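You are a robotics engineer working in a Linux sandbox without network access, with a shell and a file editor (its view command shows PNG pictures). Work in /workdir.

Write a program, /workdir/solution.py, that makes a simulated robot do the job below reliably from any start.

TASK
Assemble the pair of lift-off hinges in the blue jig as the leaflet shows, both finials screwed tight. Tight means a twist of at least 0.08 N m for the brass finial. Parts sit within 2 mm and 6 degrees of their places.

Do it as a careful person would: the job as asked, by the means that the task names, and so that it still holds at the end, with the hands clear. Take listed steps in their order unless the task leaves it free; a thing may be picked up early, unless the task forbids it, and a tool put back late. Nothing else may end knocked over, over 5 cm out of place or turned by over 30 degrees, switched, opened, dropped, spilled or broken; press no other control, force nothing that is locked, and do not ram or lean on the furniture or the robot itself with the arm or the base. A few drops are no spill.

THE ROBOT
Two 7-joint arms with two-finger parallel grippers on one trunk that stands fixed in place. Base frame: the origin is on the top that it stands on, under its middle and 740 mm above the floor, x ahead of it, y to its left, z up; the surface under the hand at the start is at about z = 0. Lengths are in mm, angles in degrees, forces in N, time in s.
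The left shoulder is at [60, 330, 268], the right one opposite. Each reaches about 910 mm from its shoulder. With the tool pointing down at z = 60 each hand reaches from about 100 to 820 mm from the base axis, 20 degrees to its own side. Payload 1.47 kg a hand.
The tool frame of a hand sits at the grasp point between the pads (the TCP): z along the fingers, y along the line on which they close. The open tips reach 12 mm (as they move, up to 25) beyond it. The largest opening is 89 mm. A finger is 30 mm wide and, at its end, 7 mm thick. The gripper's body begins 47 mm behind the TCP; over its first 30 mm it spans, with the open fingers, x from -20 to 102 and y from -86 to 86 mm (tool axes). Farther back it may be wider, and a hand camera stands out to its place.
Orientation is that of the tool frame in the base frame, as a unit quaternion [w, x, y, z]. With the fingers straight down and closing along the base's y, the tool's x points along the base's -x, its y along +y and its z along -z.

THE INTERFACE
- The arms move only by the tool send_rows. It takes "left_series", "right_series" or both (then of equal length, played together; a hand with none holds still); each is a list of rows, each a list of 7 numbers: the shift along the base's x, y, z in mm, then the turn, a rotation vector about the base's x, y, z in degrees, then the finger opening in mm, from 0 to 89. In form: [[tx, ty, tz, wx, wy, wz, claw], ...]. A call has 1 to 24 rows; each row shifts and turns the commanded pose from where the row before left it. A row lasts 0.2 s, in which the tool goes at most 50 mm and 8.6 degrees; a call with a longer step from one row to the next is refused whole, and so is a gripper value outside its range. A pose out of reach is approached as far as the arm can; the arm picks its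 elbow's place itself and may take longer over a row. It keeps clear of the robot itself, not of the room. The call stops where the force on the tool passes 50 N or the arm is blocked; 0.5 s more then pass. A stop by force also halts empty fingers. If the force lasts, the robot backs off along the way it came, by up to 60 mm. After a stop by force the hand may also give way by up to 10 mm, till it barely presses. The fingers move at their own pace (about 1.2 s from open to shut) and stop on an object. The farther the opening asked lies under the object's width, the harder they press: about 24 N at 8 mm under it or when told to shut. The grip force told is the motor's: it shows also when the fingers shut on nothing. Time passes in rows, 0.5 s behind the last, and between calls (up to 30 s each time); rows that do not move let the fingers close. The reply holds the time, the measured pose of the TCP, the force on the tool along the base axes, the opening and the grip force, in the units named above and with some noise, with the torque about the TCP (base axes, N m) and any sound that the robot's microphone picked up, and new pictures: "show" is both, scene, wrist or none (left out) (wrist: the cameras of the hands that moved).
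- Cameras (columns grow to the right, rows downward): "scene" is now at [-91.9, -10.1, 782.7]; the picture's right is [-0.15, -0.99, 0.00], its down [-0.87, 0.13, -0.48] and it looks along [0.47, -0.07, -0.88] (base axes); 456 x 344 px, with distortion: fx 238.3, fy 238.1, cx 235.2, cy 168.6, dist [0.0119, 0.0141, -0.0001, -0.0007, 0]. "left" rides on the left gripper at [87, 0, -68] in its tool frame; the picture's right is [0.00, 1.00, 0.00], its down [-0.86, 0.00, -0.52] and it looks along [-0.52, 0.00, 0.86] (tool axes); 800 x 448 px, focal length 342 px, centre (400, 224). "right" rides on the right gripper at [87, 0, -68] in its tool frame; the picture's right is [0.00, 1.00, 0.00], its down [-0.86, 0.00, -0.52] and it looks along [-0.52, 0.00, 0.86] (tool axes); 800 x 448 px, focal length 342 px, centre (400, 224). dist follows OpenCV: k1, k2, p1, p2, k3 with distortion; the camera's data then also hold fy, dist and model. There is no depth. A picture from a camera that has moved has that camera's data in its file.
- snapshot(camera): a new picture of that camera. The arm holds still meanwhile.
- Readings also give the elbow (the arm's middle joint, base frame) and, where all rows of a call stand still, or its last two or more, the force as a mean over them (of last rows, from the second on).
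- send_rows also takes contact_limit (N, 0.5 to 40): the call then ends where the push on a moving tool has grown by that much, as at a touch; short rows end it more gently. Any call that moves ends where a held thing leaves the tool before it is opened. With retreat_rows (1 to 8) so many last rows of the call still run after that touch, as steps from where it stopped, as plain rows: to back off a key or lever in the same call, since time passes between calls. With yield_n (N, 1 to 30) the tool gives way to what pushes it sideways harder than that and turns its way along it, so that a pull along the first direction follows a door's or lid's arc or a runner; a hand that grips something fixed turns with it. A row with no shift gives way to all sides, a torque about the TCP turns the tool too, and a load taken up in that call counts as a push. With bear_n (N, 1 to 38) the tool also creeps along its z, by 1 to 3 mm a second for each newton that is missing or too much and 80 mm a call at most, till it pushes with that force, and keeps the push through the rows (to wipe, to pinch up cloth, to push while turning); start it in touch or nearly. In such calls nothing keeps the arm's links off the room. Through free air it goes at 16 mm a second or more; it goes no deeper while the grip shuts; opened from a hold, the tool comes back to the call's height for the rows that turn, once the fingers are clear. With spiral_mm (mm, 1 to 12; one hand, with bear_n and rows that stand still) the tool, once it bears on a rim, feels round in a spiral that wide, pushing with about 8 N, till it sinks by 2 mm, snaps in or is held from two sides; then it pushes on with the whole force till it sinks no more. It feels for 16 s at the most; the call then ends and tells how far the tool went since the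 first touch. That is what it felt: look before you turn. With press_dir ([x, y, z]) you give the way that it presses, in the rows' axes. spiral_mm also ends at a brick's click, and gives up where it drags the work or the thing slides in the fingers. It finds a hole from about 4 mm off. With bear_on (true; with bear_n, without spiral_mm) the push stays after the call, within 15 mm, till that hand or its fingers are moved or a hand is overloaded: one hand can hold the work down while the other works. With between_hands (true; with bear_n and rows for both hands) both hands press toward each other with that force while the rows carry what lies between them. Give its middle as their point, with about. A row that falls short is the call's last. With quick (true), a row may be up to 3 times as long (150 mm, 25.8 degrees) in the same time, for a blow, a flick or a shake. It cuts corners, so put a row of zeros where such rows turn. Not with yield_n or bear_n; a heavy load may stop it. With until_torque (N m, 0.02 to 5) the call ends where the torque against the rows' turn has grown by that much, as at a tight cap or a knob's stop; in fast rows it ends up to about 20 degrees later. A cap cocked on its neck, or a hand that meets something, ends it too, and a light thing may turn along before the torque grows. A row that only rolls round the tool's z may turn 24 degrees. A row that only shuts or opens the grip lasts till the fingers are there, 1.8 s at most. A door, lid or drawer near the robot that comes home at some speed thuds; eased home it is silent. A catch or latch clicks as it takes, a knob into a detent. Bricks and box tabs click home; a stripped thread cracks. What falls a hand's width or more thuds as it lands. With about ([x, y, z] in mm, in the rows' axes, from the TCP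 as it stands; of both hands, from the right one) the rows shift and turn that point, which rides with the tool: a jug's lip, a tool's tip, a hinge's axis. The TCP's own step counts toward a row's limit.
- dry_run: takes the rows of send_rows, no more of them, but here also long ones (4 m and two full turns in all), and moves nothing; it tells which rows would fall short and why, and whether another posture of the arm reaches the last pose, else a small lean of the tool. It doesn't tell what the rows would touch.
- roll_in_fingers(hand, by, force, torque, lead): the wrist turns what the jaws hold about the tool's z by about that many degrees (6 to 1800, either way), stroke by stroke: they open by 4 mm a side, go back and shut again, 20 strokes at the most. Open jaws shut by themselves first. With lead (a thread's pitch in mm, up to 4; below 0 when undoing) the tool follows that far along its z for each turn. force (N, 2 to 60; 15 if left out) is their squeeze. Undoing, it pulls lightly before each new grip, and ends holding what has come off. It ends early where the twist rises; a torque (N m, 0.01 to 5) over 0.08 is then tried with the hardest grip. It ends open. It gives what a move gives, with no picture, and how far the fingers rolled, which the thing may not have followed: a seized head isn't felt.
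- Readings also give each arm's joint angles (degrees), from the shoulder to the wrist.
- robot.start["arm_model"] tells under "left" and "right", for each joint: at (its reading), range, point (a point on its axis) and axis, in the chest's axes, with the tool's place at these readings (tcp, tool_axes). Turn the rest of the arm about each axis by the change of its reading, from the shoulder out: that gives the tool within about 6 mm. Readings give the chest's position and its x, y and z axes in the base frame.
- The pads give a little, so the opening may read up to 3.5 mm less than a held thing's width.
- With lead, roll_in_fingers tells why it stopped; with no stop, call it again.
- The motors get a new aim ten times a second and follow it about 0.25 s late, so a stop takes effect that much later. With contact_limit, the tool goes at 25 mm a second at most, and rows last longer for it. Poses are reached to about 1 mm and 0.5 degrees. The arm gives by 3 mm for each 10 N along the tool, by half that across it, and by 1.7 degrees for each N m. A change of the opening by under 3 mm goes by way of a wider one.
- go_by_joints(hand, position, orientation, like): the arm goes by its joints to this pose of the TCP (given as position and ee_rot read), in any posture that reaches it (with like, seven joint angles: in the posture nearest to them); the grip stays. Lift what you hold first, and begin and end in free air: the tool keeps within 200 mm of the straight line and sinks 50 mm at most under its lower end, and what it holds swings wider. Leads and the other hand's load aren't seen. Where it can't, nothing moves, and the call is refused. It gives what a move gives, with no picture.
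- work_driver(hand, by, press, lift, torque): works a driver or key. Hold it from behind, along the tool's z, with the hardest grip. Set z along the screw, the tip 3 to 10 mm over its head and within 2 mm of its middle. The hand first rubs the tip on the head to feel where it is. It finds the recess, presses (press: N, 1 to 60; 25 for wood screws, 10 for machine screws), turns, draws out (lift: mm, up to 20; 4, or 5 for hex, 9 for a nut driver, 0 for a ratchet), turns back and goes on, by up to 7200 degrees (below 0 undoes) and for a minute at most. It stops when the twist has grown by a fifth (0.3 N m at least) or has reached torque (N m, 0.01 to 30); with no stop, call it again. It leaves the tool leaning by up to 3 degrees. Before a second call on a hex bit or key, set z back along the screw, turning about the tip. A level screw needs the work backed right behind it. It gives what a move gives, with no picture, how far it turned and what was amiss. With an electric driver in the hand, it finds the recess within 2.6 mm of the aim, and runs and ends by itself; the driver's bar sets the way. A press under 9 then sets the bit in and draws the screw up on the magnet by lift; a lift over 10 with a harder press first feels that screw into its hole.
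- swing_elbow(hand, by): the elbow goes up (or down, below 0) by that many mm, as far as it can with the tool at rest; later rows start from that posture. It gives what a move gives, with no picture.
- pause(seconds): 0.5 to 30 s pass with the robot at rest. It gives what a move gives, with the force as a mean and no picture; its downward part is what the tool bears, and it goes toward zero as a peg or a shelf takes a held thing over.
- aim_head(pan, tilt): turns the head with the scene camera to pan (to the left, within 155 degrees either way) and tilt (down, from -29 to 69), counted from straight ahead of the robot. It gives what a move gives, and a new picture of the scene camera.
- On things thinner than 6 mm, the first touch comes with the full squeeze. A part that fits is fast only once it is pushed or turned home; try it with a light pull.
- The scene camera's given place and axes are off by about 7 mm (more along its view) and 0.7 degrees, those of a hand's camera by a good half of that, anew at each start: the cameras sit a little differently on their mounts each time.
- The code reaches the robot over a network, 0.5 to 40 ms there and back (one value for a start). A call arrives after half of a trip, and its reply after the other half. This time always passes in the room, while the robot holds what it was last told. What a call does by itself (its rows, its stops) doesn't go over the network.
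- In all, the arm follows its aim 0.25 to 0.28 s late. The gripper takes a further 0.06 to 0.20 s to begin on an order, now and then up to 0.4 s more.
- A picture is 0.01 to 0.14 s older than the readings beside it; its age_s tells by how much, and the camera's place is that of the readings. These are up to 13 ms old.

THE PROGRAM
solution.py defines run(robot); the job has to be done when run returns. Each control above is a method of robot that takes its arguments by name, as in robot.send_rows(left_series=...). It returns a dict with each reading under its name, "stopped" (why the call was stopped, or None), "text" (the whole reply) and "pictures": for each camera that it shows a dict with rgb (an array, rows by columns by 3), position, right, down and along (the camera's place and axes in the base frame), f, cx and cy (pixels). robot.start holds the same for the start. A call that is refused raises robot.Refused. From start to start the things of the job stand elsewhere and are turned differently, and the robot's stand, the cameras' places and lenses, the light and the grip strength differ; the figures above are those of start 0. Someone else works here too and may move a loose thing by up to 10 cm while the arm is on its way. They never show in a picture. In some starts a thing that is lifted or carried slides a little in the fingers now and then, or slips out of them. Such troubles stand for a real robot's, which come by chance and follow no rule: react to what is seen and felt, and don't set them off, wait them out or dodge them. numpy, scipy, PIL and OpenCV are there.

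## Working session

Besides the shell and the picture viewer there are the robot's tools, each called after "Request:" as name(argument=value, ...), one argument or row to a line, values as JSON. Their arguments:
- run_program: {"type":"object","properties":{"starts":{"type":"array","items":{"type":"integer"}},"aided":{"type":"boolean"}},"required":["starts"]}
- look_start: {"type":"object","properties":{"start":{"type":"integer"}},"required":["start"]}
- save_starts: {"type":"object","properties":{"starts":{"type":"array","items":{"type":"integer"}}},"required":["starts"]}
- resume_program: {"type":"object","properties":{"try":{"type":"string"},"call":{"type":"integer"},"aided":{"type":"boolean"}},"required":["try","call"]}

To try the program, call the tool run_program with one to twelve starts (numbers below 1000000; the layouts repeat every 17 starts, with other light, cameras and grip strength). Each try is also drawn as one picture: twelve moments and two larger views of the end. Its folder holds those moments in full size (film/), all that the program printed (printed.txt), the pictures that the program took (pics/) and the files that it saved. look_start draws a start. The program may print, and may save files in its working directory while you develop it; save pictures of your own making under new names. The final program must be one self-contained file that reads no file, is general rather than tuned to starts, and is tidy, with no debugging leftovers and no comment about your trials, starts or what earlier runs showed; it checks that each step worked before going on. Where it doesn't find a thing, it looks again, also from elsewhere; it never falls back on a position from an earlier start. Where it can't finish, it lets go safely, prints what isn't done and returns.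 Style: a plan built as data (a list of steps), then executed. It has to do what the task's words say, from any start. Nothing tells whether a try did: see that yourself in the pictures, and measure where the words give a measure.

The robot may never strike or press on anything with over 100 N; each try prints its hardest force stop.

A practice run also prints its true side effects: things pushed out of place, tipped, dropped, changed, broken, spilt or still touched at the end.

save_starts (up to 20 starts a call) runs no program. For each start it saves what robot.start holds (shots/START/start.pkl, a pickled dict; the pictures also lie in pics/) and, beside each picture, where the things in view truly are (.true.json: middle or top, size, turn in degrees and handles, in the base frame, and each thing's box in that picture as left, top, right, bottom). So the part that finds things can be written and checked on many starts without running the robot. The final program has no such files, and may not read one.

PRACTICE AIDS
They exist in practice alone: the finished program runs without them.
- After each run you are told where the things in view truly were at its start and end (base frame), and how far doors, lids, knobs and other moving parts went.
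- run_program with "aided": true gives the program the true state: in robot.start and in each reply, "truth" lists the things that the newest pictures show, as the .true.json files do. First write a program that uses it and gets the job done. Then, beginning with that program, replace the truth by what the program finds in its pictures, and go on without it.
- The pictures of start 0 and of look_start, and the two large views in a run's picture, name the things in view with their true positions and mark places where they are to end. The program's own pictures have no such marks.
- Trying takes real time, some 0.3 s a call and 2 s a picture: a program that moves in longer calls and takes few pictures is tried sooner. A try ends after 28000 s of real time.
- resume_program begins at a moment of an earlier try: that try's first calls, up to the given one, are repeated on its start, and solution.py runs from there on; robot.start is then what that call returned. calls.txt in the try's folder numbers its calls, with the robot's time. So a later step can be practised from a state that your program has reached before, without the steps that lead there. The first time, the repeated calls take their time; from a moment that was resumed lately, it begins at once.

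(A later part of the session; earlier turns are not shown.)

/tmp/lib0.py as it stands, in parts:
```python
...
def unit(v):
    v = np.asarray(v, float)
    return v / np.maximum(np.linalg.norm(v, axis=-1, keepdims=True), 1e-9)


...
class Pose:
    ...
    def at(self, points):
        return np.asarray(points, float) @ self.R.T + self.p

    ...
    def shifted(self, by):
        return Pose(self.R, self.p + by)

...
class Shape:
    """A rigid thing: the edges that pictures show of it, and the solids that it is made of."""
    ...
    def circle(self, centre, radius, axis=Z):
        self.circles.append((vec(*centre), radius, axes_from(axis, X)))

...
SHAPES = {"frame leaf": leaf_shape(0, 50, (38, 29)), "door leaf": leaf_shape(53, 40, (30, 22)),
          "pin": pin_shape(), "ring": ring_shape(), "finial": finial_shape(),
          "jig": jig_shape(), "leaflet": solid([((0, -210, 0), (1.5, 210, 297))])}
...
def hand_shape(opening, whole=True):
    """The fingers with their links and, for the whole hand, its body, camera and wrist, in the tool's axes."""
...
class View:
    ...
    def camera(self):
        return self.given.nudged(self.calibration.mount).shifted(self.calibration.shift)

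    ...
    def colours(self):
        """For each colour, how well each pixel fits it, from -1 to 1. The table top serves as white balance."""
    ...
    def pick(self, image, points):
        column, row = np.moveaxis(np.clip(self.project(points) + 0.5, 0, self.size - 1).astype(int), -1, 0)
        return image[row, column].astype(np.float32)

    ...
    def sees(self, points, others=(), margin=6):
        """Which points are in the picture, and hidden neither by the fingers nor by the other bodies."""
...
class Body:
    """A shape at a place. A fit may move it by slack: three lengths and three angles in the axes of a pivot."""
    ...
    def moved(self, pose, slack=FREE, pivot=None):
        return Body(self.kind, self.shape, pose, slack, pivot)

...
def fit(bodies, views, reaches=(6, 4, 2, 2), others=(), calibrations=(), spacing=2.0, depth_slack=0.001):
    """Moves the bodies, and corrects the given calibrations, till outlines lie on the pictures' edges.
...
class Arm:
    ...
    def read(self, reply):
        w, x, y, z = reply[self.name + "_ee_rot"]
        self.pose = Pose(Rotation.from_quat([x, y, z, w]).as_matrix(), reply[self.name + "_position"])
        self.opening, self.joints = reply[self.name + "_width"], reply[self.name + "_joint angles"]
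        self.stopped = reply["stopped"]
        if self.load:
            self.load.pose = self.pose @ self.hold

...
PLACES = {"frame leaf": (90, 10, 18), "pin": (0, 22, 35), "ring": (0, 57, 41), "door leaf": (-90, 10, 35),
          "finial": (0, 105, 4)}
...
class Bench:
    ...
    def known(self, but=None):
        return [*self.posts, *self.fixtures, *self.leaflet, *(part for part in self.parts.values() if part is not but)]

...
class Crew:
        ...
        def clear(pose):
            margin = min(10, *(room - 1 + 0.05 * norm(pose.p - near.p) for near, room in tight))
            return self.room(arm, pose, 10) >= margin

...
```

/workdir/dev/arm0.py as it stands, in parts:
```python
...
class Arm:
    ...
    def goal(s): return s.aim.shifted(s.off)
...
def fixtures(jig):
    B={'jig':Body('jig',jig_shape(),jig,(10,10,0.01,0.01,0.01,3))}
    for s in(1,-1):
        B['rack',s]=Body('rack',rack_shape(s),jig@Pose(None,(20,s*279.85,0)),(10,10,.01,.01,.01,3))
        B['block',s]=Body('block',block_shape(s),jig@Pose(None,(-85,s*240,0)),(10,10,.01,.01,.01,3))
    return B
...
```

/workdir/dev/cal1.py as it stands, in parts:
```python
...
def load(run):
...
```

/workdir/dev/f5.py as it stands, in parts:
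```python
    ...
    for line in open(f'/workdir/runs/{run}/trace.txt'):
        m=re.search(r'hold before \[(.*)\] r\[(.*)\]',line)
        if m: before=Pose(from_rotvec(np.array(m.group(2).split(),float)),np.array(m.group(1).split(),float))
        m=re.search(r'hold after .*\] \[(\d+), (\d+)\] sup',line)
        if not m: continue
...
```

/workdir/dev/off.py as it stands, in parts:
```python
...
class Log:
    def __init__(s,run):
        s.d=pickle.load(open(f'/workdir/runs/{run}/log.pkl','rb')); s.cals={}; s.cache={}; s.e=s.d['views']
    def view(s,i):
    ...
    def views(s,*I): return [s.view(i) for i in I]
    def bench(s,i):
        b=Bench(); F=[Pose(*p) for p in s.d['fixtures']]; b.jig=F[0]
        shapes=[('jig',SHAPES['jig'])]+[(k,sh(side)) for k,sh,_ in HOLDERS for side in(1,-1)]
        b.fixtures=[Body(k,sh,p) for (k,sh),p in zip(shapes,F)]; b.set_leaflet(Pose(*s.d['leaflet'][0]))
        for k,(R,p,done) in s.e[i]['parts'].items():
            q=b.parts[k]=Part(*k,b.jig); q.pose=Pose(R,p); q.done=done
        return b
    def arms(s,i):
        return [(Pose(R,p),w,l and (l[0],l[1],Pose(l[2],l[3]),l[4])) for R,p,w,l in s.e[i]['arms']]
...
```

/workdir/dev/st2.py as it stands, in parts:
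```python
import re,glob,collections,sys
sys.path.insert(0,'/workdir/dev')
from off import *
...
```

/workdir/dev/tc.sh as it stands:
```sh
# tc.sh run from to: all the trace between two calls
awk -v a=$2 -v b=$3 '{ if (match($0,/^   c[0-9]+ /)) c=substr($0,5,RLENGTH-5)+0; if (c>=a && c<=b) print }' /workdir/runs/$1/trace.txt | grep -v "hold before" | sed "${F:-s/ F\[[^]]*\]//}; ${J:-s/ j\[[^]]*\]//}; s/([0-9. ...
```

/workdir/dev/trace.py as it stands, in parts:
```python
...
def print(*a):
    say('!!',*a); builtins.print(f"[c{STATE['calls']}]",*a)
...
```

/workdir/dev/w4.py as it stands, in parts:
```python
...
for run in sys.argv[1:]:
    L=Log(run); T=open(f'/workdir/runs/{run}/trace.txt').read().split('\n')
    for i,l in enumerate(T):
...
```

```bash
cd /workdir; F='s/xx//' sh dev/tc.sh 030_start60 288 312 | cut -c1-150; echo; F='s/xx//' sh dev/tc.sh 031_start76 284 324 | cut -c1-150 | grep -v "w8[89]\|view [0-9]*$"
```

```text
c289 l n18 p[331.4 18.1 168.8] y270 l0 e[ 1.3 -1.5 -1.1] F[-0.8, 0.2, 0] w2.8 
c290 view 52
drift door leaf 52 50 0.38
hold after [26. -0.1 94.8] r[ 0.7 -179.9 -0. ] [52] sup 0.73 mid [331. 27.9 123.9] tilt 0.2 | true [331, 28, 123] yaw -90.0 tilt 0 
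hinge aside [ 0.4 -0.4 0. ] 
c291 l n3 p[331.6 14.8 156.4] y270 l0 e[ 1.1 -1.6 -0.5] F[-0.1, -0.2, -0.1] w2.8 7 
c292 l n2 p[330.3 16.8 145.9] y270 l0 e[-0.2 0.4 -1. ] F[0.7, 0.7, 0.1] w2.8 7 
c293 l n1 p[329.9 19.9 142.2] y270 l0 e[-0.6 0.5 -0.7] F[0, 0, 0.2] w2.8 7 
c294 l n6 p[330.4 19.4 132.5] y270 l0 e[-0.1 -0. 0.6] F[0.1, -0.3, 0.2] w2.8 10 
c295 l n10 p[330.3 19. 125.4] y270 l0 e[ 0.2 -0.9 21. ] F[-0.2, -0.2, 0.3] w2.8 10 TOUCH 
short 20.5 off [ 0.2 -0.9 20.5] 
c296 l n7 p[329.9 19.8 160.5] y270 l0 e[-0.4 0.8 0.1] F[0.1, -0.1, -0.3] w2.8 20 
!! seat: the left door leaf does not enter
- carry_to_station
c298 l n5 p[329.8 21.9 169. ] y271 l0 e[-0.3 2. -0.9] F[0.6, -0.2, -0.1] w2.8 
c299 view 53
- side view
c301 r n12 p[388.6 -88.5 189.6] y130 l60 e[ 1.4 -0.3 -4.6] F[0.5, -0.6, 0.6] w88.5 
c302 view 54
c304 r n12 p[ 280.5 -450.4 319. ] y90 l0 e[ 0.5 -0.1 -1. ] F[-0.1, -0.2, 0.3] w88.5 
side view 54 from [161. -94. 99.] 
c305 l n1 p[329.5 21.7 168.7] y271 l0 e[-0.6 1.8 -1.2] F[0.7, -0.4, 0.3] w2.8 
c306 view 55
hold after [ 21.3 0.6 100.9] r[ -0.7 176.2 -0.6] [55, 54] sup 0.66 mid [329.8 30.3 118.7] tilt 3.8 | true [330, 30, 118] yaw -89.0 tilt 4 
hinge aside [0.4 0. 0. ] 
c307 l n2 p[329.5 16.7 160.7] y271 l4 e[-0.7 1.5 -0.6] F[0.8, 0.3, 0.1] w2.8 7 
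c308 l n2 p[330.4 15.6 150.9] y270 l4 e[ 0.2 0.4 -0.4] F[-1.5, 0.3, 0.3] w2.8 7 
c309 l n1 p[329.8 17.8 147.6] y270 l4 e[-0.4 -0.4 0.3] F[-0.8, 0.5, 0.3] w2.8 7 
c310 l n6 p[330.3 18.2 136. ] y270 l4 e[ 0.1 -0. -0.3] F[0.4, 0.8, 0.4] w2.8 10 
c311 l n10 p[331. 17.7 110. ] y270 l4 e[ 0.9 -0.2 1.2] F[0.3, 1.7, 4.6] w2.8 10 
short 0.7 off [ 0.9 -0.2 0.7] 
c312 l n1 p[330.4 17.4 108.9] y270 l4 e[ 0.3 -0.5 0.1] F[-0.4, 0.5, 0] w16.9 

drift frame leaf 66 65 1.46
- side view
unwind right from [ 278. -500. 322.] [66.9, -88.1, -36.7, 128.3, -49.2, 127.4, -59.4]
unwound c290 t509.8 [-7, -43.4, -20.8, 135.5, -14, 86.1, -111.5] None 
side view 67 from [-225. -55. 101.] 
c291 l n1 p[330. 24.3 154.9] y90 l0 e[ 0.1 -0.5 0.3] F[-0.4, -0.6, -1.6] w2.7 
hold after [ 24.9 0.1 104.8] r[ -0.2 176.7 -0.2] [68, 67] sup 0.54 mid [330.4 17.2 101.3] tilt 3.0 
hinge aside [0. 0. 0.] 
c293 l n2 p[330.3 27. 148.6] y90 l3 e[0.5 0.2 0.4] F[-0.1, -0.2, -2] w2.7 7 
c294 l n3 p[330.2 26.8 138.2] y90 l3 e[0.4 0. 0. ] F[0.1, -0.1, -1.9] w2.7 7 
c295 l n1 p[330.8 26.7 134.5] y90 l3 e[ 1. -0.1 0.3] F[-0.3, 0.5, -0.6] w2.7 7 
c296 l n6 p[329.8 27.4 124.8] y90 l3 e[-0. 0.6 1.6] F[0, 1.2, 3.9] w2.7 10 
c297 l n4 p[330.2 26.6 124.8] y90 l3 e[ 0.4 -0.2 12.1] F[-0.1, 1.1, 0.7] w2.7 10 TOUCH 
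short 11.6 off [ 0.4 -0.2 11.6] 
c298 l n1 p[329.2 26.6 124.6] y90 l3 e[-1. 0. -0.2] F[-0.3, -0.4, 0.3] w16.9 
c299 l n5 p[329.9 28. 189.6] y90 l3 e[-0.3 1.4 -0.2] F[-0.5, 0.1, 0] w16.9 
hinge aside [0. 0. 0.] 
judge [69] frame leaf mid [329.9 16.6 60. ] tilt 0.0 az 22 sup 0.83 merit 0.76 moved [-0.1 -0.3 0. ]
=== seat ['right frame leaf'] c300 real 998
- take
c305 r n1 p[ 280.2 -499.8 320.1] y90 l0 e[-0.1 0. 0.5] F[0, -0.5, 0.2] w24.0 
c306 r n9 p[ 350.7 -315.4 150. ] y90 l0 e[0.6 2.1 0.6] F[-0.8, -0.2, -0.5] w24.0 
approach right use 0 cost 0.0 open 24 stroke None room 8.0 
judge [70] frame leaf mid [ 349.8 -309.3 57.9] tilt 0.3 az -93 sup 0.88 merit 0.61 moved [-0.3 -0.2 -0. ]
c308 r n6 p[ 348.8 -317.5 121.9] y90 l0 e[-1. 0.1 -0.5] F[0.3, -0.8, -0.1] w24.0 7 
c309 r n3 p[ 350.3 -317.4 110.9] y90 l0 e[0.5 0.2 0.5] F[-0.1, -0.2, -0.5] w24.0 7 
c310 r n5 p[ 350.8 -317.4 105. ] y90 l1 e[1. 0.2 0.6] F[-0.9, -0.1, 0.3] w24.0 6 
clasp right use 0 cost 0.00 hold [29. 0. 96.5] r[ 0. -180. 0.]
c311 r n1 p[ 350.5 -317.3 104.9] y90 l1 e[0.7 0.3 0.5] F[-0.3, 0.3, 0.6] w2.7 
hold after [28.8 -0.4 97.1] r[ 0.2 179.8 0.4] [71] sup 0.79 mid [ 350.4 -308.8 57.9] tilt 0.4 
c313 r n7 p[ 351. -317.6 139.5] y90 l0 e[1.2 0. 0.1] F[-0.3, -0.4, -1.6] w2.7 20 
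- carry_to_station
c315 r n9 p[ 331.2 -164.7 156.8] y90 l0 e[1.4 0.6 1.8] F[-1.5, 0.3, -1.3] w2.7 
drift frame leaf 72 71 0.16
hold after [28.8 -0.3 97.1] r[ 0.2 179.8 0.3] [72] sup 0.86 mid [ 331.3 -156.4 109.8] tilt 0.2 
hinge aside [0. 0. 0.] 
c317 r n3 p[ 331.2 -165. 143.9] y90 l0 e[1.4 0.3 1.9] F[-0.6, 0.4, -0.9] w2.7 7 
c318 r n3 p[ 329.7 -165.6 131.8] y90 l0 e[-0.1 -0.3 -0.2] F[0.6, 0.2, -1.9] w2.7 7 
c319 r n1 p[ 329.5 -165.7 128.3] y90 l0 e[-0.3 -0.4 0.3] F[0, -0.9, -0.9] w2.7 7 
c320 r n6 p[ 330. -165.3 117.3] y90 l0 e[0.2 0. 0.3] F[0.3, 2.7, -1.2] w2.7 10 
c321 r n4 p[ 329.9 -166.2 113.8] y90 l1 e[ 0.1 -0.9 7.3] F[-0.4, 1.1, -1.3] w2.7 10 TOUCH 
short 6.8 off [ 0.1 -0.9 6.8] 
c322 r n1 p[ 328.9 -165.7 114. ] y90 l1 e[-1. 0.5 0.2] F[-0.8, 0.2, 0.8] w17.1 
c323 r n5 p[ 328.5 -166. 178.5] y90 l1 e[-1.4 0.2 -0.3] F[-0.9, -0.1, 0.3] w17.1 
hinge aside [0. 0. 0.] 
judge [73] frame leaf mid [ 330.3 -157.2 60.8] tilt 0.0 az -37 sup 0.79 merit 0.58 moved [ 0.3 -0. 0.8]
=== seat ['left pin'] c324 real 1017
- take
```

```bash
cd /workdir; sed -n 1,252p src/10_geometry.py | grep -n "def \|class " ; sed -n '/def skin/,/def outline/p' src/10_geometry.py | head -50; cat src/55_grasps.py | sed -n 1,130p
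```

```text
24:def vec(*values):
28:def unit(v):
33:def norm(v):
37:def inside(points, lo, hi):
41:def turn(axis, degrees):
45:def from_rotvec(degrees):
49:def to_rotvec(R):
53:def angle_between(a, b):
57:def rotation_between(a, b):
62:def axes_from(z, x):
72:class Pose:
75:    def __init__(self, R=None, p=(0, 0, 0)):
79:    def __matmul__(self, other):
82:    def inv(self):
86:    def at(self, points):
89:    def local(self, points):
92:    def shifted(self, by):
95:    def nudged(self, step):
99:    def step_to(self, other):
103:    def toward(self, other, share):
108:class Shape:
111:    def __init__(self, bore=0.0):
116:    def spans(self):
122:    def bounds(self):
126:    def middle(self):
130:    def length(self):
134:    def skin(self):
153:    def probes(self):
166:    def loop(self, *corners):
169:    def box(self, a, b, edges="all"):
179:    def circle(self, centre, radius, axis=Z):
182:    def rod(self, z0, z1, radius, rims):
190:    def outline(self, eye, spacing):
217:    def hides(self, points, eye, swell=-0.2):
223:        def slab(lo, hi, columns):
228:        def round_span(offset, direction, radius):
243:    def distance(self, points):
245:        def boxed(q):
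    def skin(self):
        """300 points spread evenly over the surface, and for each its share of the area, along the normal."""
        lo, hi = self.bounds
        depth = norm(hi - lo) / 100
        points = np.random.default_rng(0).uniform(lo - depth, hi + depth, (200000, 3))
        gap = self.distance(points)
        outside = (gap > 0) & (gap < depth) & (np.hypot(points[:, 0], points[:, 1]) >= self.bore)
        points, gap = points[outside][:12000], gap[outside][:12000]
        normals = unit(np.stack([self.distance(points + 0.01 * axis) - gap for axis in (X, Y, Z)], -1))
        points = points - normals * gap[:, None]
        keys, nearest, owner, chosen = np.c_[points, 3 * depth * normals], np.full(len(points), np.inf), 0, []
        for i in range(300):
            chosen.append(nearest.argmax())
            apart = ((keys - keys[chosen[-1]]) ** 2).sum(axis=1)
            owner, nearest = np.where(apart < nearest, i, owner), np.minimum(apart, nearest)
        areas = np.stack([np.bincount(owner, normals[:, axis], 300) for axis in range(3)], -1)
        return points[chosen], areas / len(points)

    def probes(self):
        """Points along the edges of the solids, for telling how near they come to other solids."""
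        wire = Shape()
        for lo, hi in self.boxes:
            wire.box(lo, hi)
        for z0, z1, radius in self.rods:
            for z in np.linspace(z0, z1, 2 + int((z1 - z0) / max(radius, 8))):
                wire.circle((0, 0, z), radius)
        for (z, radius), axis in itertools.product(self.domes, (X, Y)):
            wire.circle((0, 0, z), radius, axis)
        spacing = np.clip(self.length / 20, 3, 6)
        return np.vstack([wire.outline(X, spacing)[0], *(end for line in wire.lines for end in line)])

    def loop(self, *corners):
        self.lines += [(vec(*a), vec(*b)) for a, b in zip(corners, corners[1:] + corners[:1])]

    def box(self, a, b, edges="all"):
        lo, hi = np.minimum(a, b).astype(float), np.maximum(a, b).astype(float)
        self.boxes.append((lo, hi))
        ring = [(lo[0], lo[1]), (hi[0], lo[1]), (hi[0], hi[1]), (lo[0], hi[1])]
        if edges:
            self.loop(*[(x, y, hi[2]) for x, y in ring])
        if edges == "all":
            self.loop(*[(x, y, lo[2]) for x, y in ring])
            self.lines += [(vec(x, y, lo[2]), vec(x, y, hi[2])) for x, y in ring]

    def circle(self, centre, radius, axis=Z):
        self.circles.append((vec(*centre), radius, axes_from(axis, X)))

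    def rod(self, z0, z1, radius, rims):
        """A cylinder round the shape's z axis; rims are the circles at both ends, as (radius, depth)."""


# ---------------------------------------------------------------- ways to take hold of a part

HOVER = 45.0

# From its upper end: where the fingers are on a part's x axis, how far down its z axis the tips come, the width there,
# and how much of that depth may be given up to a lean of the hand.
FROM_ABOVE = {"frame leaf": (29, 72, 3, 0), "door leaf": (26, 72, 3, 0), "pin": (0, 55, 7.8, 4),
              "ring": (0, 1.1, 15.8, 1.8), "finial": (0, 9, 16.6, 3)}
# From its side: places along its z axis with the x of both sides there, and how far past them the tips may come.
ACROSS = {"door leaf": ([(25, 8.2, 40), (33, 8.2, 40), (17, 8.2, 40)], (5, 3, 1.4)),
          "frame leaf": ([(25, -8, 50), (35, -8, 50)], (5, 3, 1.4)),
          "pin": ([(18, -3.9, 3.9), (8, -3.9, 3.9)], (3.4,)),
          "ring": ([(3, -7.9, 7.9), (8, -7.9, 7.9)], (7, 4)),
          "finial": ([(z, -8.3, 8.3) for z in (12, 9, 15, 18, 20, 22)], (7.3, 5, 3))}
# Anyhow: two corners between which the middle of a pinch may lie, the axis along which the fingers shut, and the width.
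PINCHES = {"door leaf": [((24, 0, 10), (24, 0, 36), X, 31.8), ((16, 0, 60), (16, 0, 90), X, 48),
                         ((24, 0, 10), (36, 0, 90), Y, 3), ((0, -6, 76.5), (0, 6, 76.5), Z, KNUCKLE)],
           "frame leaf": [((29, 0, 64), (29, 0, 90), X, 41.8), ((21, 0, 10), (21, 0, 40), X, 58),
                          ((24, 0, 10), (46, 0, 90), Y, 3), ((0, -6, 23.5), (0, 6, 23.5), Z, KNUCKLE)],
           "pin": [((0, 0, 4), (0, 0, 72), X, 7.8), ((0, 0, 38), (0, 0, 38), Z, PIN_LENGTH)],
           "ring": [((0, 0, 2), (0, 0, 4), X, 15.8), ((0, 0, 3), (6, 0, 3), Z, RING_HEIGHT)],
           "finial": [((0, 0, 8), (0, 0, 19), X, 16.6)]}
FINGERS = solid([((-15, -7, -15), (15, 7, tip_reach(0)))])       # the shut fingers' ends


class Grasp:
    """The tool's pose at a part, for fingers that shut to width there; or for shut ones that go on by stroke."""

    def __init__(self, use, tool, part_pose, width, cost, play=None, stroke=None):
        self.use, self.width, self.cost, self.stroke = use, width, cost, stroke
        self.tool, self.part_pose, self.hold = tool, part_pose, tool.inv() @ part_pose
        self.opening = min(width + (play if play is not None else 12 if width > 25 else 17 if width > 5 else 21), 89)
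        self.up = Z if use == PUSH else steepest(tool.R[:, 1])

    def above(self, height):
        return self.tool.shifted(height * self.up)

    def room(self, part, others):
        """How far the hand stays from other things on its way; 0 if there is no way."""
        down = [Body("hand", hand_shape(round(self.opening)), self.above(height)) for height in (1.8, 8, 18, 30, HOVER)]
        along = [down[0].moved(self.above(1).shifted(share * self.stroke))
                 for share in np.linspace(0, 1, 7) if self.use == PUSH]
        room = 8.0
        for hand in down + along:
            room = hand.room(others, room)
            if room < 1.5 or hand.heights.min() < 0.3 or hand in down and hand.room([part], 2) < 2:
                return 0
        return room * (Body("hand", hand_shape(round(self.width)), self.above(3.5)).room(others, 1) > -0.5)


def steepest(normal):
    """The way up within the plane that has this normal."""
    return unit(Z - normal * normal[2] + 1e-6 * X)


def levelled(direction):
    """A direction, tipped toward the level by as much as the fingers put up with."""
    level = unit(direction * (1, 1, 0) + 1e-6 * X)
    return unit(direction + (level - direction) * min(1, 12 / max(angle_between(level, direction), 1)))


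def flipped(part_pose, kind):
    middle = SHAPES[kind].middle
    return part_pose @ Pose(turn(X, 180), middle - turn(X, 180) @ middle)


def tool_from_above(kind, spin=0, lean=0):
    """The tool's pose in the axes of a part held for assembly; with spin 0 the camera is on a leaf's knuckle side."""
    x, tips, width, spare = FROM_ABOVE[kind]
    R = attitude(spin, lean)
    rising = R[:, 0] * np.sign(lean)
    corner = vec(x, 0, tips) - rising * (1, 1, 0) * min(15, spare / max(rising[2], 1e-6))
    return Pose(R, corner + 15 * rising - tip_reach(width) * R[:, 2])


def grasps_from_above(kind, pose):
    width = FROM_ABOVE[kind][2]
    if pose.R[2, 2] < 0.5:
        return
    if "leaf" in kind:
        yield from (Grasp(FIT, pose @ tool_from_above(kind, spin), pose, width, spin / 180) for spin in (0, 180))
        return
    for spin, lean in itertools.product(range(0, 360, 15), (0, 12, -12, 22, -22)):
        spun = Pose(axes_from(pose.R[:, 2], X) @ turn(Z, spin), pose.p)
        use = STAND if kind == "finial" and lean else FIT
        yield Grasp(use, spun @ tool_from_above(kind, 0, lean), spun, width, abs(lean) / 40)


def grasps_across(kind, pose):
    """Grasps from the side after which a part can be stood up, or be taken by the other hand."""
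    axis = pose.R[:, 2]
    if abs(axis[2]) > 0.93:
        return
    if "leaf" not in kind:
        pose = Pose(axes_from(axis, np.cross(Z, axis)), pose.p)
    closing = levelled(pose.R[:, 0])
    down = unit(np.cross(closing, axis))
    down = down * -np.sign(down[2])
    places, depths = ACROSS[kind]
    leans = (30, 45, 60) if kind in ("finial", "ring") else (0, 15, -15)
    for (rank, (z, *sides)), depth, lean, sense in itertools.product(enumerate(places), depths, leans, (1, -1)):
        contacts, width = pose.at([(x, 0, z) for x in sides]), sides[1] - sides[0]
        sine, cosine = math.sin(math.radians(lean)), math.cos(math.radians(lean))
        forward = down * cosine - axis * sine
        corner = contacts.mean(axis=0) + down * (depth + abs(np.diff(contacts @ down)[0]) / 2)
        tips = corner - 15 * np.sign(lean) * (axis * cosine + down * sine)
        tool = Pose(axes_from(forward, sense * np.cross(closing, forward)), tips - forward * tip_reach(width))
        hand, cost = Body("hand", hand_shape(round(width)), tool), 0.05 * (depths[0] - depth)
        if forward[2] > -0.45:
            continue
        if kind in ("finial", "ring"):
            line = tool.local(pose.at(np.outer(np.linspace(*((6, 18.5) if kind == "finial" else (0, 6)), 26), Z)))
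            gripped = np.mean((np.abs(line[:, 0]) < 15) & (line[:, 2] < tip_reach(width)))
            if gripped >= 0.33 and (kind == "ring" or pose.local(tool.at(hand.shape.probes))[:, 2].min() > 0.5):
                yield Grasp(STAND, tool, pose, width, cost + 2 * (1 - gripped))
        elif hand.room([Body("hand", hand_shape(25), pose @ tool_from_above(kind, 90 * (kind == "pin")))]) >= 15:
            cost += 0.1 * rank + 0.3 * (tool.R[:, 0] @ axis > 0) + abs(lean) / 30 * (1 + abs(z - 55) / 20)
            yield Grasp(PASS, tool, pose, width, cost)


def useful_grasps(part):
    poses = [part.pose, flipped(part.pose, part.kind)] if part.kind in ("pin", "ring") else [part.pose]
    families = (grasps_from_above, grasps_across)
    return [grasp for pose in poses for family in families for grasp in family(part.kind, pose)]


@functools.lru_cache(maxsize=None)
def hand_points(opening):
```

```bash
cd /workdir; cat > dev/st3.py <<'E'
import re,glob,collections,sys
sys.path.insert(0,'/workdir/dev')
from off import *
def tint(body,views,screens,colour):
    points,areas=body.shape.skin; points,areas=body.pose.at(points),areas@body.pose.R.T
    total=size=0
    for view in views:
        seen=np.maximum((areas*unit(view.camera.p-points)).sum(axis=1),0)*view.sees(points,[body,*screens])
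        total+=view.pick(view.colours[colour],points)@seen; size+=seen.sum()
    return total/(size+1e-4),size
out=[]
for run in sorted(os.listdir('/workdir/runs')):
    if run[:3] not in sys.argv[1].split(',') or run=='031_start73': continue
    L=Log(run); T=open(f'/workdir/runs/{run}/trace.txt').read().split('\n'); side=None
    for i,l in enumerate(T):
        m=re.match(r"=== (seat|screw|check) \['(left|right) (.*?)'",l)
        if m: side=1 if m[2]=='left' else -1; kind=m[3]
        if l.startswith('  hinge aside') and side:
            aside=np.array(re.search(r'\[(.*)\]',l)[1].split(),float)
            if 'view' in T[i-1] and T[i+1].startswith('      judge') and re.search(r'judge \[\d+\]',T[i+1]): when='after'; k=int(T[i-1].split()[-1])
            elif T[i-1].startswith('  hold after'): when='before'; k=int(re.search(r'\] \[(\d+)',T[i-1])[1])
            else: continue
            v=L.view(k); b=L.bench(k); order=list(PLACES); n=order.index(kind)+(when=='after')
            stack=[b.parts[q,side].moved(b.parts[q,side].goal.shifted(aside),(0.5,0.5,.01,.01,.01,1)) for q in order[:4]]
            scr=[b.fixtures[0]]
            if when=='before':
                for pose,w,ld in L.arms(k):
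                    if ld: scr.append(Body(ld[0],SHAPES[ld[0]],pose@ld[2]))
            for j in (0,1,2):
                if n<1 or n>3 and j==1 or j>n: continue
                body=stack[j].moved(stack[j].pose,stack[j].slack); others=[s for q,s in enumerate(stack[:n]) if q!=j]+scr
                fit([body],[v],(6,4,2,2),others,spacing=1.5)
                t,s=tint(body,[v],others,'brass' if j==2 else 'blue')
                out.append((order[j],j<n,when+' '+kind,body.support,t,s,run,k))
            L.cache.clear()
pickle.dump(out,open('/tmp/st3_%s.pkl'%sys.argv[1],'wb'))
E
export OMP_NUM_THREADS=1 OPENBLAS_NUM_THREADS=1; python3 dev/st3.py 031 & sleep 2; python3 dev/st3.py 030; wait; cat > /tmp/b.py <<'E'
import pickle,collections,numpy as np
np.set_printoptions(suppress=True,precision=2,linewidth=200)
O=pickle.load(open('/tmp/st3_030.pkl','rb'))+pickle.load(open('/tmp/st3_031.pkl','rb'))
G=collections.defaultdict(list)
for o in O: G[o[:3]].append(o[3:])
for k,v in sorted(G.items()):
    a=np.array([x[:3] for x in v],float); q=[0,.05,.5,.95,1]
    print(k,len(v),'sup',np.quantile(a[:,0],q),'tint',np.quantile(a[:,1],q),'size',np.quantile(a[:,2],[0,.5]))
print([ (o[0],o[2],round(o[3],2),round(float(o[4]),2)) for o in O if o[6]=='031_start75' and o[7] in(58,59)])
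E
python3 /tmp/b.py
```

```text
('frame leaf', True, 'after door leaf') 46 sup [0.61 0.64 0.8  0.91 0.93] tint [-0.93 -0.83 -0.6  -0.26 -0.22] size [0.03 0.03]
('frame leaf', True, 'after frame leaf') 46 sup [0.64 0.65 0.79 0.89 0.9 ] tint [-0.9  -0.76 -0.49 -0.31 -0.27] size [0.05 0.05]
('frame leaf', True, 'after pin') 45 sup [0.66 0.7  0.82 0.88 0.9 ] tint [-0.92 -0.73 -0.41 -0.16 -0.08] size [0.05 0.05]
('frame leaf', True, 'after ring') 46 sup [0.65 0.69 0.82 0.88 0.91] tint [-0.83 -0.74 -0.29  0.02  0.1 ] size [0.04 0.04]
('frame leaf', True, 'before door leaf') 48 sup [0.61 0.67 0.8  0.91 0.93] tint [-0.88 -0.74 -0.59 -0.17  0.24] size [0.02 0.03]
('frame leaf', True, 'before finial') 45 sup [0.62 0.67 0.78 0.89 0.91] tint [-0.7  -0.6  -0.36 -0.07  0.12] size [0.02 0.02]
('frame leaf', True, 'before pin') 47 sup [0.5  0.58 0.74 0.83 0.85] tint [-0.91 -0.61 -0.1   0.15  0.2 ] size [0.04 0.04]
('frame leaf', True, 'before ring') 47 sup [0.59 0.65 0.79 0.86 0.89] tint [-0.79 -0.71 -0.32  0.01  0.04] size [0.04 0.04]
('pin', False, 'after frame leaf') 46 sup [0.35 0.38 0.48 0.6  0.61] tint [-0.81 -0.31 -0.03  0.15  0.27] size [0.06 0.07]
('pin', False, 'before pin') 47 sup [0.37 0.41 0.59 0.69 0.74] tint [-0.93 -0.59 -0.31 -0.09 -0.01] size [0.05 0.08]
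('pin', True, 'after pin') 45 sup [0.62 0.64 0.76 0.84 0.86] tint [-1.   -1.   -0.99 -0.96 -0.93] size [0.09 0.1 ]
('pin', True, 'after ring') 46 sup [0.59 0.66 0.78 0.85 0.88] tint [-1.   -1.   -1.   -0.94 -0.93] size [0.05 0.1 ]
('pin', True, 'before door leaf') 48 sup [0.45 0.5  0.75 0.85 0.88] tint [-1.   -1.   -0.96 -0.79  0.28] size [0.04 0.05]
('pin', True, 'before ring') 47 sup [0.58 0.67 0.77 0.83 0.85] tint [-1.   -1.   -1.   -0.95 -0.89] size [0.05 0.11]
('ring', False, 'after pin') 45 sup [0.51 0.53 0.59 0.65 0.68] tint [-1. -1. -1. -1. -1.] size [0.22 0.23]
('ring', False, 'before ring') 47 sup [0.42 0.48 0.58 0.64 0.66] tint [-1. -1. -1. -1. -1.] size [0.17 0.23]
('ring', True, 'after door leaf') 46 sup [0.4  0.46 0.62 0.77 0.8 ] tint [-1.   -1.   -1.   -1.   -0.81] size [0.04 0.05]
('ring', True, 'after ring') 46 sup [0.66 0.69 0.79 0.87 0.89] tint [-0.19 -0.05  0.26  0.37  0.41] size [0.16 0.23]
('ring', True, 'before door leaf') 48 sup [0.5  0.6  0.76 0.85 0.86] tint [-1.   -0.26 -0.05  0.19  0.33] size [0.17 0.18]
('ring', True, 'before finial') 45 sup [0.47 0.58 0.69 0.82 0.88] tint [-1.   -1.   -1.   -0.96 -0.84] size [0.05 0.07]
[('frame leaf', 'before door leaf', np.float64(0.77), -0.55), ('pin', 'before door leaf', np.float64(0.45), 0.28), ('ring', 'before door leaf', np.float64(0.5), -1.0), ('frame leaf', 'after door leaf', np.float64(0.75), -0.55), ('ring', 'after door leaf', np.float64(0.51), -1.0)]
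```

```bash
cd /workdir; cat > dev/st4.py <<'E'
import re,glob,collections,sys
sys.path.insert(0,'/workdir/dev')
from off import *
def tint(body,views,screens,colour):
    points,areas=body.shape.skin; points,areas=body.pose.at(points),areas@body.pose.R.T
    total=size=0
    for view in views:
        seen=np.maximum((areas*unit(view.camera.p-points)).sum(axis=1),0)*view.sees(points,[body,*screens])
        total+=view.pick(view.colours[colour],points)@seen; size+=seen.sum()
    return total/(size+1e-4),size
tip=Shape(); tip.rods=[(66,76,3.9)]; tip.circle((0,0,75.1),3.9); tip.circle((0,0,76),3)
out=[]
for run in sorted(os.listdir('/workdir/runs')):
    if run[:3] not in sys.argv[1].split(',') or run=='031_start73': continue
    L=Log(run); T=open(f'/workdir/runs/{run}/trace.txt').read().split('\n'); side=None
    for i,l in enumerate(T):
        m=re.match(r"=== (seat|screw|check) \['(left|right) (.*?)'",l)
        if m: side=1 if m[2]=='left' else -1; kind=m[3]
        if l.startswith('  final') and ' ring ' in l:
            j=i
            while 'view' not in T[j]: j-=1
            k=int(T[j].split()[-1]); V=L.views(k-2,k-1,k); b=L.bench(k); body=b.parts['ring',side]
            t,s=tint(body,V,b.known(body),'brass'); out.append(('ring',True,'final',0,t,s,run,k))
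            out.append(('ring',True,'final max',0,max(tint(body,[v],b.known(body),'brass')[0] for v in V),s,run,k))
        if l.startswith('  hinge aside') and side:
            aside=np.array(re.search(r'\[(.*)\]',l)[1].split(),float)
            if 'view' in T[i-1] and T[i+1].startswith('      judge') and re.search(r'judge \[\d+\]',T[i+1]): when='after'; K=[int(T[i-1].split()[-1])]
            elif T[i-1].startswith('  hold after'): when='before'; K=eval(re.search(r'\] (\[[\d, ]+\]) sup',T[i-1])[1])
            elif T[i+1].startswith('      judge') and re.search(r'judge \[\d+, \d+, \d+\]',T[i+1]): when='round'; K=eval(re.search(r'judge (\[[\d, ]+\])',T[i+1])[1])
            else: continue
            k=K[0]; V=L.views(*K); b=L.bench(k); order=list(PLACES); n=order.index(kind)+(when!='before')
            if not 1<=n<=3: continue
            stack=[b.parts[q,side].moved(b.parts[q,side].goal.shifted(aside),(0.5,0.5,.01,.01,.01,1)) for q in order[:4]]
            scr=[b.fixtures[0]]
            if when=='before':
                for pose,w,ld in L.arms(k):
                    if ld: scr+=[Body(ld[0],SHAPES[ld[0]],pose@ld[2]),Body('hand',hand_shape(round(w)),pose)]
            body=Body('tip',tip,stack[1].pose,stack[1].slack); others=[stack[0]]+scr
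            fit([body],V,(4,2,2),others,spacing=1)
            t,s=tint(body,V,others,'blue'); t2,s=tint(body,V,others,'steel')
            out.append(('pin',n>1,f'{when} {kind} {len(K)}',body.support,t,t2,run,k))
            L.cache.clear()
pickle.dump(out,open('/tmp/st4_%s.pkl'%sys.argv[1],'wb'))
E
export OMP_NUM_THREADS=1 OPENBLAS_NUM_THREADS=1; python3 dev/st4.py 031 & sleep 2; python3 dev/st4.py 030; wait; cat > /tmp/b.py <<'E'
import pickle,collections,numpy as np
np.set_printoptions(suppress=True,precision=2,linewidth=200)
O=pickle.load(open('/tmp/st4_030.pkl','rb'))+pickle.load(open('/tmp/st4_031.pkl','rb'))
G=collections.defaultdict(list)
for o in O: G[o[:3]].append(o[3:])
for k,v in sorted(G.items()):
    a=np.array([x[:3] for x in v],float); q=[0,.05,.5,.95,1]
    print(k,len(v),'sup',np.quantile(a[:,0],q),'tint',np.quantile(a[:,1],q),'t2',np.quantile(a[:,2],q))
print([ (o[0],o[2],np.round(o[3:6],2)) for o in O if o[6]=='031_start75' and (o[7] in(58,59) or 'final' in o[2])])
E
python3 /tmp/b.py
```

```text
('pin', False, 'after frame leaf 1') 46 sup [0.27 0.33 0.46 0.57 0.61] tint [-0.64 -0.52 -0.1   0.08  0.15] t2 [-0.52 -0.45 -0.15  0.05  0.08]
('pin', False, 'before pin 1') 38 sup [0. 0. 0. 0. 0.] tint [0. 0. 0. 0. 0.] t2 [0. 0. 0. 0. 0.]
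('pin', False, 'before pin 2') 9 sup [0.   0.   0.21 0.78 0.89] tint [-1.   -1.   -1.   -0.34  0.  ] t2 [-1.   -1.    0.42  0.95  0.99]
('pin', False, 'round frame leaf 3') 4 sup [0.15 0.17 0.25 0.28 0.28] tint [-0.59 -0.58 -0.54 -0.32 -0.29] t2 [-0.76 -0.73 -0.58 -0.57 -0.57]
('pin', True, 'after pin 1') 45 sup [0.54 0.56 0.67 0.76 0.8 ] tint [-1.   -0.99 -0.97 -0.9  -0.86] t2 [-0.27  0.27  0.89  0.97  0.98]
('pin', True, 'after ring 1') 46 sup [0.49 0.57 0.7  0.78 0.79] tint [-1.   -1.   -1.   -0.89 -0.88] t2 [-0.43 -0.01  0.83  0.95  0.96]
('pin', True, 'before door leaf 1') 44 sup [0. 0. 0. 0. 0.] tint [0. 0. 0. 0. 0.] t2 [0. 0. 0. 0. 0.]
('pin', True, 'before door leaf 2') 4 sup [0.01 0.09 0.65 0.72 0.72] tint [-1. -1. -1. -1. -1.] t2 [-1.   -0.88 -0.07  0.81  0.94]
('pin', True, 'before ring 1') 45 sup [0. 0. 0. 0. 0.] tint [0. 0. 0. 0. 0.] t2 [0. 0. 0. 0. 0.]
('pin', True, 'before ring 2') 2 sup [0.67 0.67 0.69 0.72 0.72] tint [-1. -1. -1. -1. -1.] t2 [-0.45 -0.42 -0.22 -0.02  0.01]
('pin', True, 'round pin 3') 1 sup [0.66 0.66 0.66 0.66 0.66] tint [-1. -1. -1. -1. -1.] t2 [0.85 0.85 0.85 0.85 0.85]
('pin', True, 'round ring 3') 1 sup [0.51 0.51 0.51 0.51 0.51] tint [-1. -1. -1. -1. -1.] t2 [0.05 0.05 0.05 0.05 0.05]
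('ring', True, 'final') 47 sup [0. 0. 0. 0. 0.] tint [-1.   -0.85 -0.64 -0.32 -0.25] t2 [0.28 0.29 0.31 0.34 0.35]
('ring', True, 'final max') 47 sup [0. 0. 0. 0. 0.] tint [-1.   -0.78 -0.42 -0.13 -0.04] t2 [0.28 0.29 0.31 0.34 0.35]
[('pin', 'before door leaf 2', array([ 0.01, -1.  , -1.  ])), ('ring', 'final', array([ 0.  , -1.  ,  0.31])), ('ring', 'final max', array([ 0.  , -1.  ,  0.31])), ('ring', 'final', array([ 0.  , -0.56,  0.33])), ('ring', 'final max', array([ 0.  , -0.2 ,  0.33]))]
```

```bash
cd /workdir; sh dev/tc.sh 031_start73 416 530 | grep -v "view [0-9]*$" | cut -c1-130 | grep -v "w8[89]" | awk '!/judge/ || n++<8' | head -90
```

```text
hinge aside [ 0.6 -1.5 0. ] 
judge [90, 88, 89] ring mid [330.9 -3.8 58. ] tilt 0.0 az 108 sup 0.24 merit 0.14 moved [ 0.5 1.6 -0. ]
judge [90, 88, 89] ring mid [330.4 -4.2 59.2] tilt 0.0 az -55 sup 0.22 merit 0.12 moved [ 0.1 1.2 -0.8]
judge [90, 88, 89] ring mid [330.4 -5. 64.6] tilt 0.0 az -2 sup 0.19 merit 0.10 moved [0.1 0.4 0.6]
judge [90, 88, 89] ring mid [330.9 -5.3 66.9] tilt 0.0 az -16 sup 0.19 merit 0.10 moved [ 0.6 0.1 -1.1]
judge [90, 88, 89] ring mid [331.1 -5.7 71.4] tilt 0.0 az -76 sup 0.20 merit 0.10 moved [ 0.8 -0.2 -0.6]
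judge [90, 88, 89] ring mid [330.2 -5.5 76.7] tilt 0.0 az -32 sup 0.25 merit 0.12 moved [-0.1 -0.1 0.7]
spot [298. -64. 17.] [90, 88, 89] ring mid [298.7 -65.5 12.9] tilt 0.0 az 66 sup 0.77 merit 0.70
recognise True ring mid [298.7 -65.5 12.9] tilt 0.0 az 66 
!! seat: the left ring is not in its place
- find left ring
judge [92, 91, 93] ring mid [298.7 -65.5 12.9] tilt 0.0 az -168 sup 0.70 merit 0.62 moved [0. 0.1 0. ]
spot [299. -65. 15.] [92, 91, 93] ring mid [298.7 -65.4 12.9] tilt 0.0 az -170 sup 0.70 merit 0.62
recognise True ring mid [298.7 -65.5 12.9] tilt 0.0 az -168 
- take
c429 r n1 p[301.5 -42.2 100.5] y270 l0 e[2.8 1.2 0.5] w30.5 
c430 r n15 p[293.3 -65.1 80. ] y178 l0 e[2.1 0.5 0.3] w30.5 
approach right use 3 cost 2.1 open 31 stroke None room 2.6 
judge [94] ring mid [299.1 -65.3 12.9] tilt 0.0 az -168 sup 0.83 merit 0.73 moved [0.4 0.2 0. ]
c432 r n6 p[294.1 -65. 53.3] y179 l0 e[2.6 0.5 0.6] w30.5 7 
c433 r n3 p[292. -65. 41.1] y179 l0 e[0.5 0.5 0.4] w30.5 7 
c434 r n7 p[292.4 -64.6 35. ] y179 l0 e[0.9 0.9 4.3] w30.5 6 TOUCH 
c435 r n1 p[292.4 -64.6 35. ] y179 l0 e[ 0. 0. -0.2] w30.5 
clasp right use 3 cost 2.15 hold [ 7.6 -0. 24.8] r[-127.5 -126.9 0.2]
c436 r n1 p[292. -64.1 35.3] y179 l0 e[-0.4 0.5 0.1] w15.9 
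c437 r n7 p[291.2 -64.7 69. ] y179 l0 e[-1.2 -0.1 -1.2] w15.9 20 
- set_down
c439 r n13 p[199.9 -26.3 85.8] y119 l0 e[-1.5 -0.1 0.5] w15.9 
c440 r n14 p[200.7 -26.2 30.9] y119 l0 e[-0.7 -0. -0.4] w15.9 3.5 
c441 r n16 p[201.2 -26.3 25.3] y119 l0 e[-0.2 -0.1 10. ] w15.9 2.5 TOUCH 
c442 r n1 p[201.2 -26.3 25.3] y119 l0 e[0. 0. 0.] w29.5 
c443 r n7 p[201.1 -26.2 60.6] y119 l0 e[-0.1 0.1 0.3] w29.5 7 
- find left ring
c444 r n4 p[201. -26.7 153. ] y119 l0 e[-0.2 -0.4 0.2] w29.5 
spot [204. -20. 4.] [96, 97, 95] ring mid [204. -20.4 2.9] tilt 0.0 az -97 sup 0.74 merit 0.70
recognise True ring mid [204.1 -20.4 2.8] tilt 0.4 az -48 
- take
c457 r n1 p[198.4 -15.6 99.7] y30 l15 e[-0.3 1.1 -0.3] w32.9 
c458 r n19 p[204.3 -18.6 73.3] y120 l12 e[-0.6 1.1 -0.1] w32.9 
approach right use 0 cost 0.3 open 33 stroke None room 8.0 
c460 r n6 p[204.2 -18.6 47.1] y120 l12 e[-0.4 1.1 0.7] w32.9 7 
c461 r n3 p[204.9 -20.5 34.1] y120 l12 e[ 0.3 -0.9 -0.3] w32.9 7 
c462 r n4 p[204.9 -19.8 28.3] y120 l12 e[ 0.4 -0.2 -0.1] w32.9 6 
clasp right use 0 cost 0.30 hold [-6.9 0. 27.8] r[ 0. 168. 0.]
c463 r n1 p[204.9 -19.8 28.3] y120 l12 e[ 0.4 -0.2 -0.1] w15.5 
hold after [-7. -0.1 27.7] r[ -0. 167.9 0. ] [99] sup 0.77 mid [204.2 -20.6 2.7] tilt 0.3 
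c465 r n7 p[205.5 -19.7 62.7] y120 l12 e[ 1. -0.1 -0.7] w15.5 20 
- carry_to_station
c467 r n9 p[329.4 -3.2 154.8] y90 l12 e[-0.3 -0.3 -1.8] w15.5 
drift ring 100 99 2.65
- side view
side view 101 from [ 12. 170. 125.] 
c475 r n1 p[329.1 -3.1 154.7] y90 l12 e[-0.6 -0.2 -1.9] w15.5 
hold after [-7.2 -0.2 29.1] r[ -0.2 163.7 0.1] [102, 101] sup 0.69 mid [328.8 -3.9 127.8] tilt 4.4 
hinge aside [ 0.6 -1.5 0. ] 
c477 r n3 p[329.8 -9.5 143.9] y90 l16 e[-0.7 0.2 -1. ] w15.5 7 
c478 r n2 p[330.7 -9.9 135.1] y90 l16 e[ 0.2 -0.2 0.2] w15.5 7 
c479 r n2 p[331.4 -6.8 131.3] y90 l16 e[ 0.9 -0.1 0.4] w15.5 7 
c480 r n6 p[330.4 -7.2 119.9] y90 l16 e[-0.1 -0.5 -0. ] w15.5 10 
c481 r n12 p[330.1 -6.5 94.4] y90 l16 e[ 0.2 -1.3 8. ] w15.3 10 TOUCH 
short 7.5 off [ 0.2 -1.3 7.5] 
c482 r n1 p[330.2 -6.6 95.5] y90 l16 e[ 0.1 -0.1 1.1] w29.1 
c483 r n5 p[329.8 -6. 160.7] y90 l16 e[-0.3 0.5 1.3] w29.1 
hinge aside [ 0.6 -1.6 0. ] 
- find left ring
hinge aside [ 0.6 -1.6 0. ] 
recognise False ring mid [330.4 -5.5 59.6] tilt 0.0 az -75 
unwind right from [ 278. -499. 322.] [-106.6, 92.4, 145.4, 127, -50.3, 132.8, -54.6]
unwound c497 t767.5 [-6.8, -43.5, -20.8, 135.4, -14.2, 86.3, -111.5] None 
```

```bash
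cd /workdir; grep -n "=== \|!!" runs/031_start69/trace.txt | cut -c1-90 | tail -18; sh dev/tc.sh 031_start69 325 390 | grep -v "view [0-9]*$" | cut -c1-150 | grep -v "w8[89]" | head -70
```

```text
339:=== seat ['right ring'] c259 real 793
376:=== seat ['left door leaf'] c284 real 812
438:=== seat ['right door leaf'] c334 real 859
497:=== screw ['left finial'] c380 real 906
503:!! screw: no arm finds a way there
555:!! screw: no arm finds a way there
627:!! screw: no arm finds a way there
679:!! screw: no arm finds a way there
731:!! screw: no arm finds a way there
803:!! screw: no arm finds a way there
857:!! screw: no arm finds a way there
909:!! screw: no arm finds a way there
981:!! screw: no arm finds a way there
1033:!! screw: no arm finds a way there
1158:=== screw ['right finial'] c1023 real 1983
1203:=== check ['left finial'] c1055 real 2068
1215:=== check ['right finial'] c1066 real 2075
1227:=== leave [] c1078 real 2085
c325 r n14 p[280.2 18.5 172.2] y90 l0 e[-0. 0.3 0.1] w2.7 
drift door leaf 57 55 0.26
hold after [28.3 -0.2 96.9] r[ 0.2 -179.6 0.1] [57] sup 0.81 mid [280. 30.1 125.1] tilt 0.3 
hinge aside [ 0.4 0.8 -0. ] 
c327 r n3 p[281.2 15.2 158.7] y90 l0 e[ 0.5 -0.7 -0.4] w2.7 7 
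c328 r n2 p[281. 15.7 149.3] y90 l1 e[ 0.3 -0.2 0.2] w2.7 7 
c329 r n2 p[281.4 18.9 145.9] y90 l0 e[0.7 0. 0.8] w2.7 7 
c330 r n6 p[280.8 19. 133.5] y90 l0 e[ 0.1 0.1 -0.6] w2.7 10 
c331 r n10 p[280.6 19. 108.4] y90 l1 e[0.4 0.9 1.8] w2.7 10 
short 1.3 off [0.4 0.9 1.3] 
c332 r n1 p[280.4 18.8 108.4] y90 l1 e[0.2 0.7 1.8] w17.0 
c333 r n5 p[281.6 18.5 171.3] y90 l0 e[ 1.4 0.4 -0.3] w17.0 
hinge aside [ 0.1 1. -0. ] 
judge [58] door leaf mid [280.2 30.7 62.1] tilt 0.0 az 20 sup 0.77 merit 0.67 moved [ 0.2 -0.1 2.1]
=== seat ['right door leaf'] c334 real 859
- take
c336 r n1 p[281.8 18.4 171.5] y90 l1 e[ 1.6 0.3 -0.1] w43.7 
c337 r n16 p[ 439. -394.5 68.2] y92 l1 e[-0.1 -0.3 -0.1] w43.7 
approach right use 1 cost 0.1 open 44 stroke None room 8.0 
judge [59] door leaf mid [ 429.7 -418.7 5.7] tilt 89.6 az -92 sup 0.83 merit 0.79 moved [-0.7 0.4 -0. ]
c339 r n6 p[ 438. -393.4 40.5] y92 l1 e[-0.5 0.4 -0.8] w43.7 7 
c340 r n3 p[ 438.7 -394.1 29.3] y92 l1 e[ 0.2 -0.3 0. ] w43.7 7 
c341 r n7 p[ 439.4 -393.7 23.7] y92 l0 e[0.9 0.1 4.4] w43.7 6 TOUCH 
c342 r n1 p[ 439.4 -393.7 23.7] y92 l0 e[ 0. 0. -0.7] w43.7 
clasp right use 1 cost 0.10 hold [ 25. -23.8 15.2] r[-62.5 -73.3 62.4]
c343 r n1 p[ 439.4 -393.9 25. ] y92 l0 e[ 0. -0.2 0.6] w31.1 
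c344 r n7 p[ 439. -393.8 58.8] y92 l0 e[-0.4 -0.1 -0.6] w31.1 20 
- hand_over
c348 r n26 p[363.7 -29. 221. ] y230 l45 e[-0.4 0.2 -0.1] w31.1 
c349 l n1 p[279.6 410.8 320.1] y90 l0 e[-0.4 1.1 0.1] w23.4 
c351 l n22 p[275.6 75.2 328.8] y210 l45 e[0.4 0.8 1.4] w23.4 
hold after [ 25.2 -24.3 16.4] r[-62.2 -73.6 62.5] [60, 61] sup 0.75 mid [350.6 0.5 225. ] tilt 45.3 
c354 r n1 p[363.7 -29.2 220.9] y230 l45 e[-0.4 -0. -0.2] w31.1 
c355 l n4 p[298.4 48.3 292.6] y210 l45 e[-0.2 0.5 1. ] w23.4 
hold after [ 22.4 -24.8 16.5] r[-62.5 -73.3 62.4] [62, 63, 61] sup 0.76 mid [349.4 1.9 226.7] tilt 45.3 
c358 r n1 p[363.7 -29.2 220.9] y230 l45 e[-0.4 -0. -0.2] w31.1 
c359 l n4 p[306.1 38.4 280.1] y211 l45 e[-0. 0.3 0.7] w23.4 7 
c360 l n7 p[320. 21.4 258.2] y211 l45 e[ 0.2 -0.4 -0.1] w23.4 7 
clasp left use 0 cost 0.00 hold [26. -0. 96.5] r[ 0. 180. 0.]
c361 l n1 p[320. 21.6 257.9] y211 l45 e[ 0.2 -0.2 -0.4] w3.2 
c362 r n1 p[363.9 -29.4 221.2] y230 l45 e[-0.2 -0.2 0.1] w45.3 
c363 r n6 p[392. -61.7 263.4] y230 l45 e[ 0.8 -0.1 -0.4] w45.3 
hold after [23.7 -0.1 98. ] r[ 0.5 -179.8 0.1] [64, 65] sup 0.69 mid [348.3 -0. 224.7] tilt 45.3 
- carry_to_station
c371 l n23 p[280. -63.5 172.8] y90 l0 e[ 0.4 -0.6 -0.3] w3.2 
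drift door leaf 66 64 0.18
hold after [23.8 -0.1 98. ] r[ 0.5 -179.8 0.2] [66] sup 0.83 mid [280.3 -71.2 124.7] tilt 0.3 
hinge aside [ 0.3 0.3 -0. ] 
c373 l n3 p[280.5 -60.1 159.9] y90 l0 e[ 0.7 -0.6 -0.2] w3.2 7 
c374 l n2 p[279.5 -59.5 149.6] y90 l0 e[-0.3 -0. -0.5] w3.2 7 
c375 l n1 p[279.4 -62.2 146.4] y90 l0 e[-0.4 0.3 0.3] w3.2 7 
c376 l n6 p[279.8 -62. 135.3] y90 l0 e[-0. 0.5 0.2] w3.2 10 
c377 l n10 p[280.3 -61.6 108.3] y90 l0 e[0.8 1.2 0.7] w3.2 10 
short 0.2 off [0.8 1.2 0.2] 
c378 l n1 p[280.3 -61.5 108.3] y90 l0 e[0.8 1.3 0.7] w16.7 
c379 l n5 p[279.8 -62.2 173.2] y90 l0 e[0.3 0.6 0.6] w16.7 
hinge aside [ 0. 0.4 -0. ] 
judge [67] door leaf mid [280. -70.2 60.7] tilt 0.0 az 5 sup 0.91 merit 0.77 moved [ 0. -0.3 0.7]
=== screw ['left finial'] c380 real 906
- take
dry: row 11: the arm would meet the robot's body; short by 15.0 mm and 6.0 degrees; another posture of the arm reac
dry: row 13: joint 7 at its end; short by 14.0 mm and 20.0 degrees; another posture of the arm reaches the last pos
!! screw: no arm finds a way there
- find left finial
```

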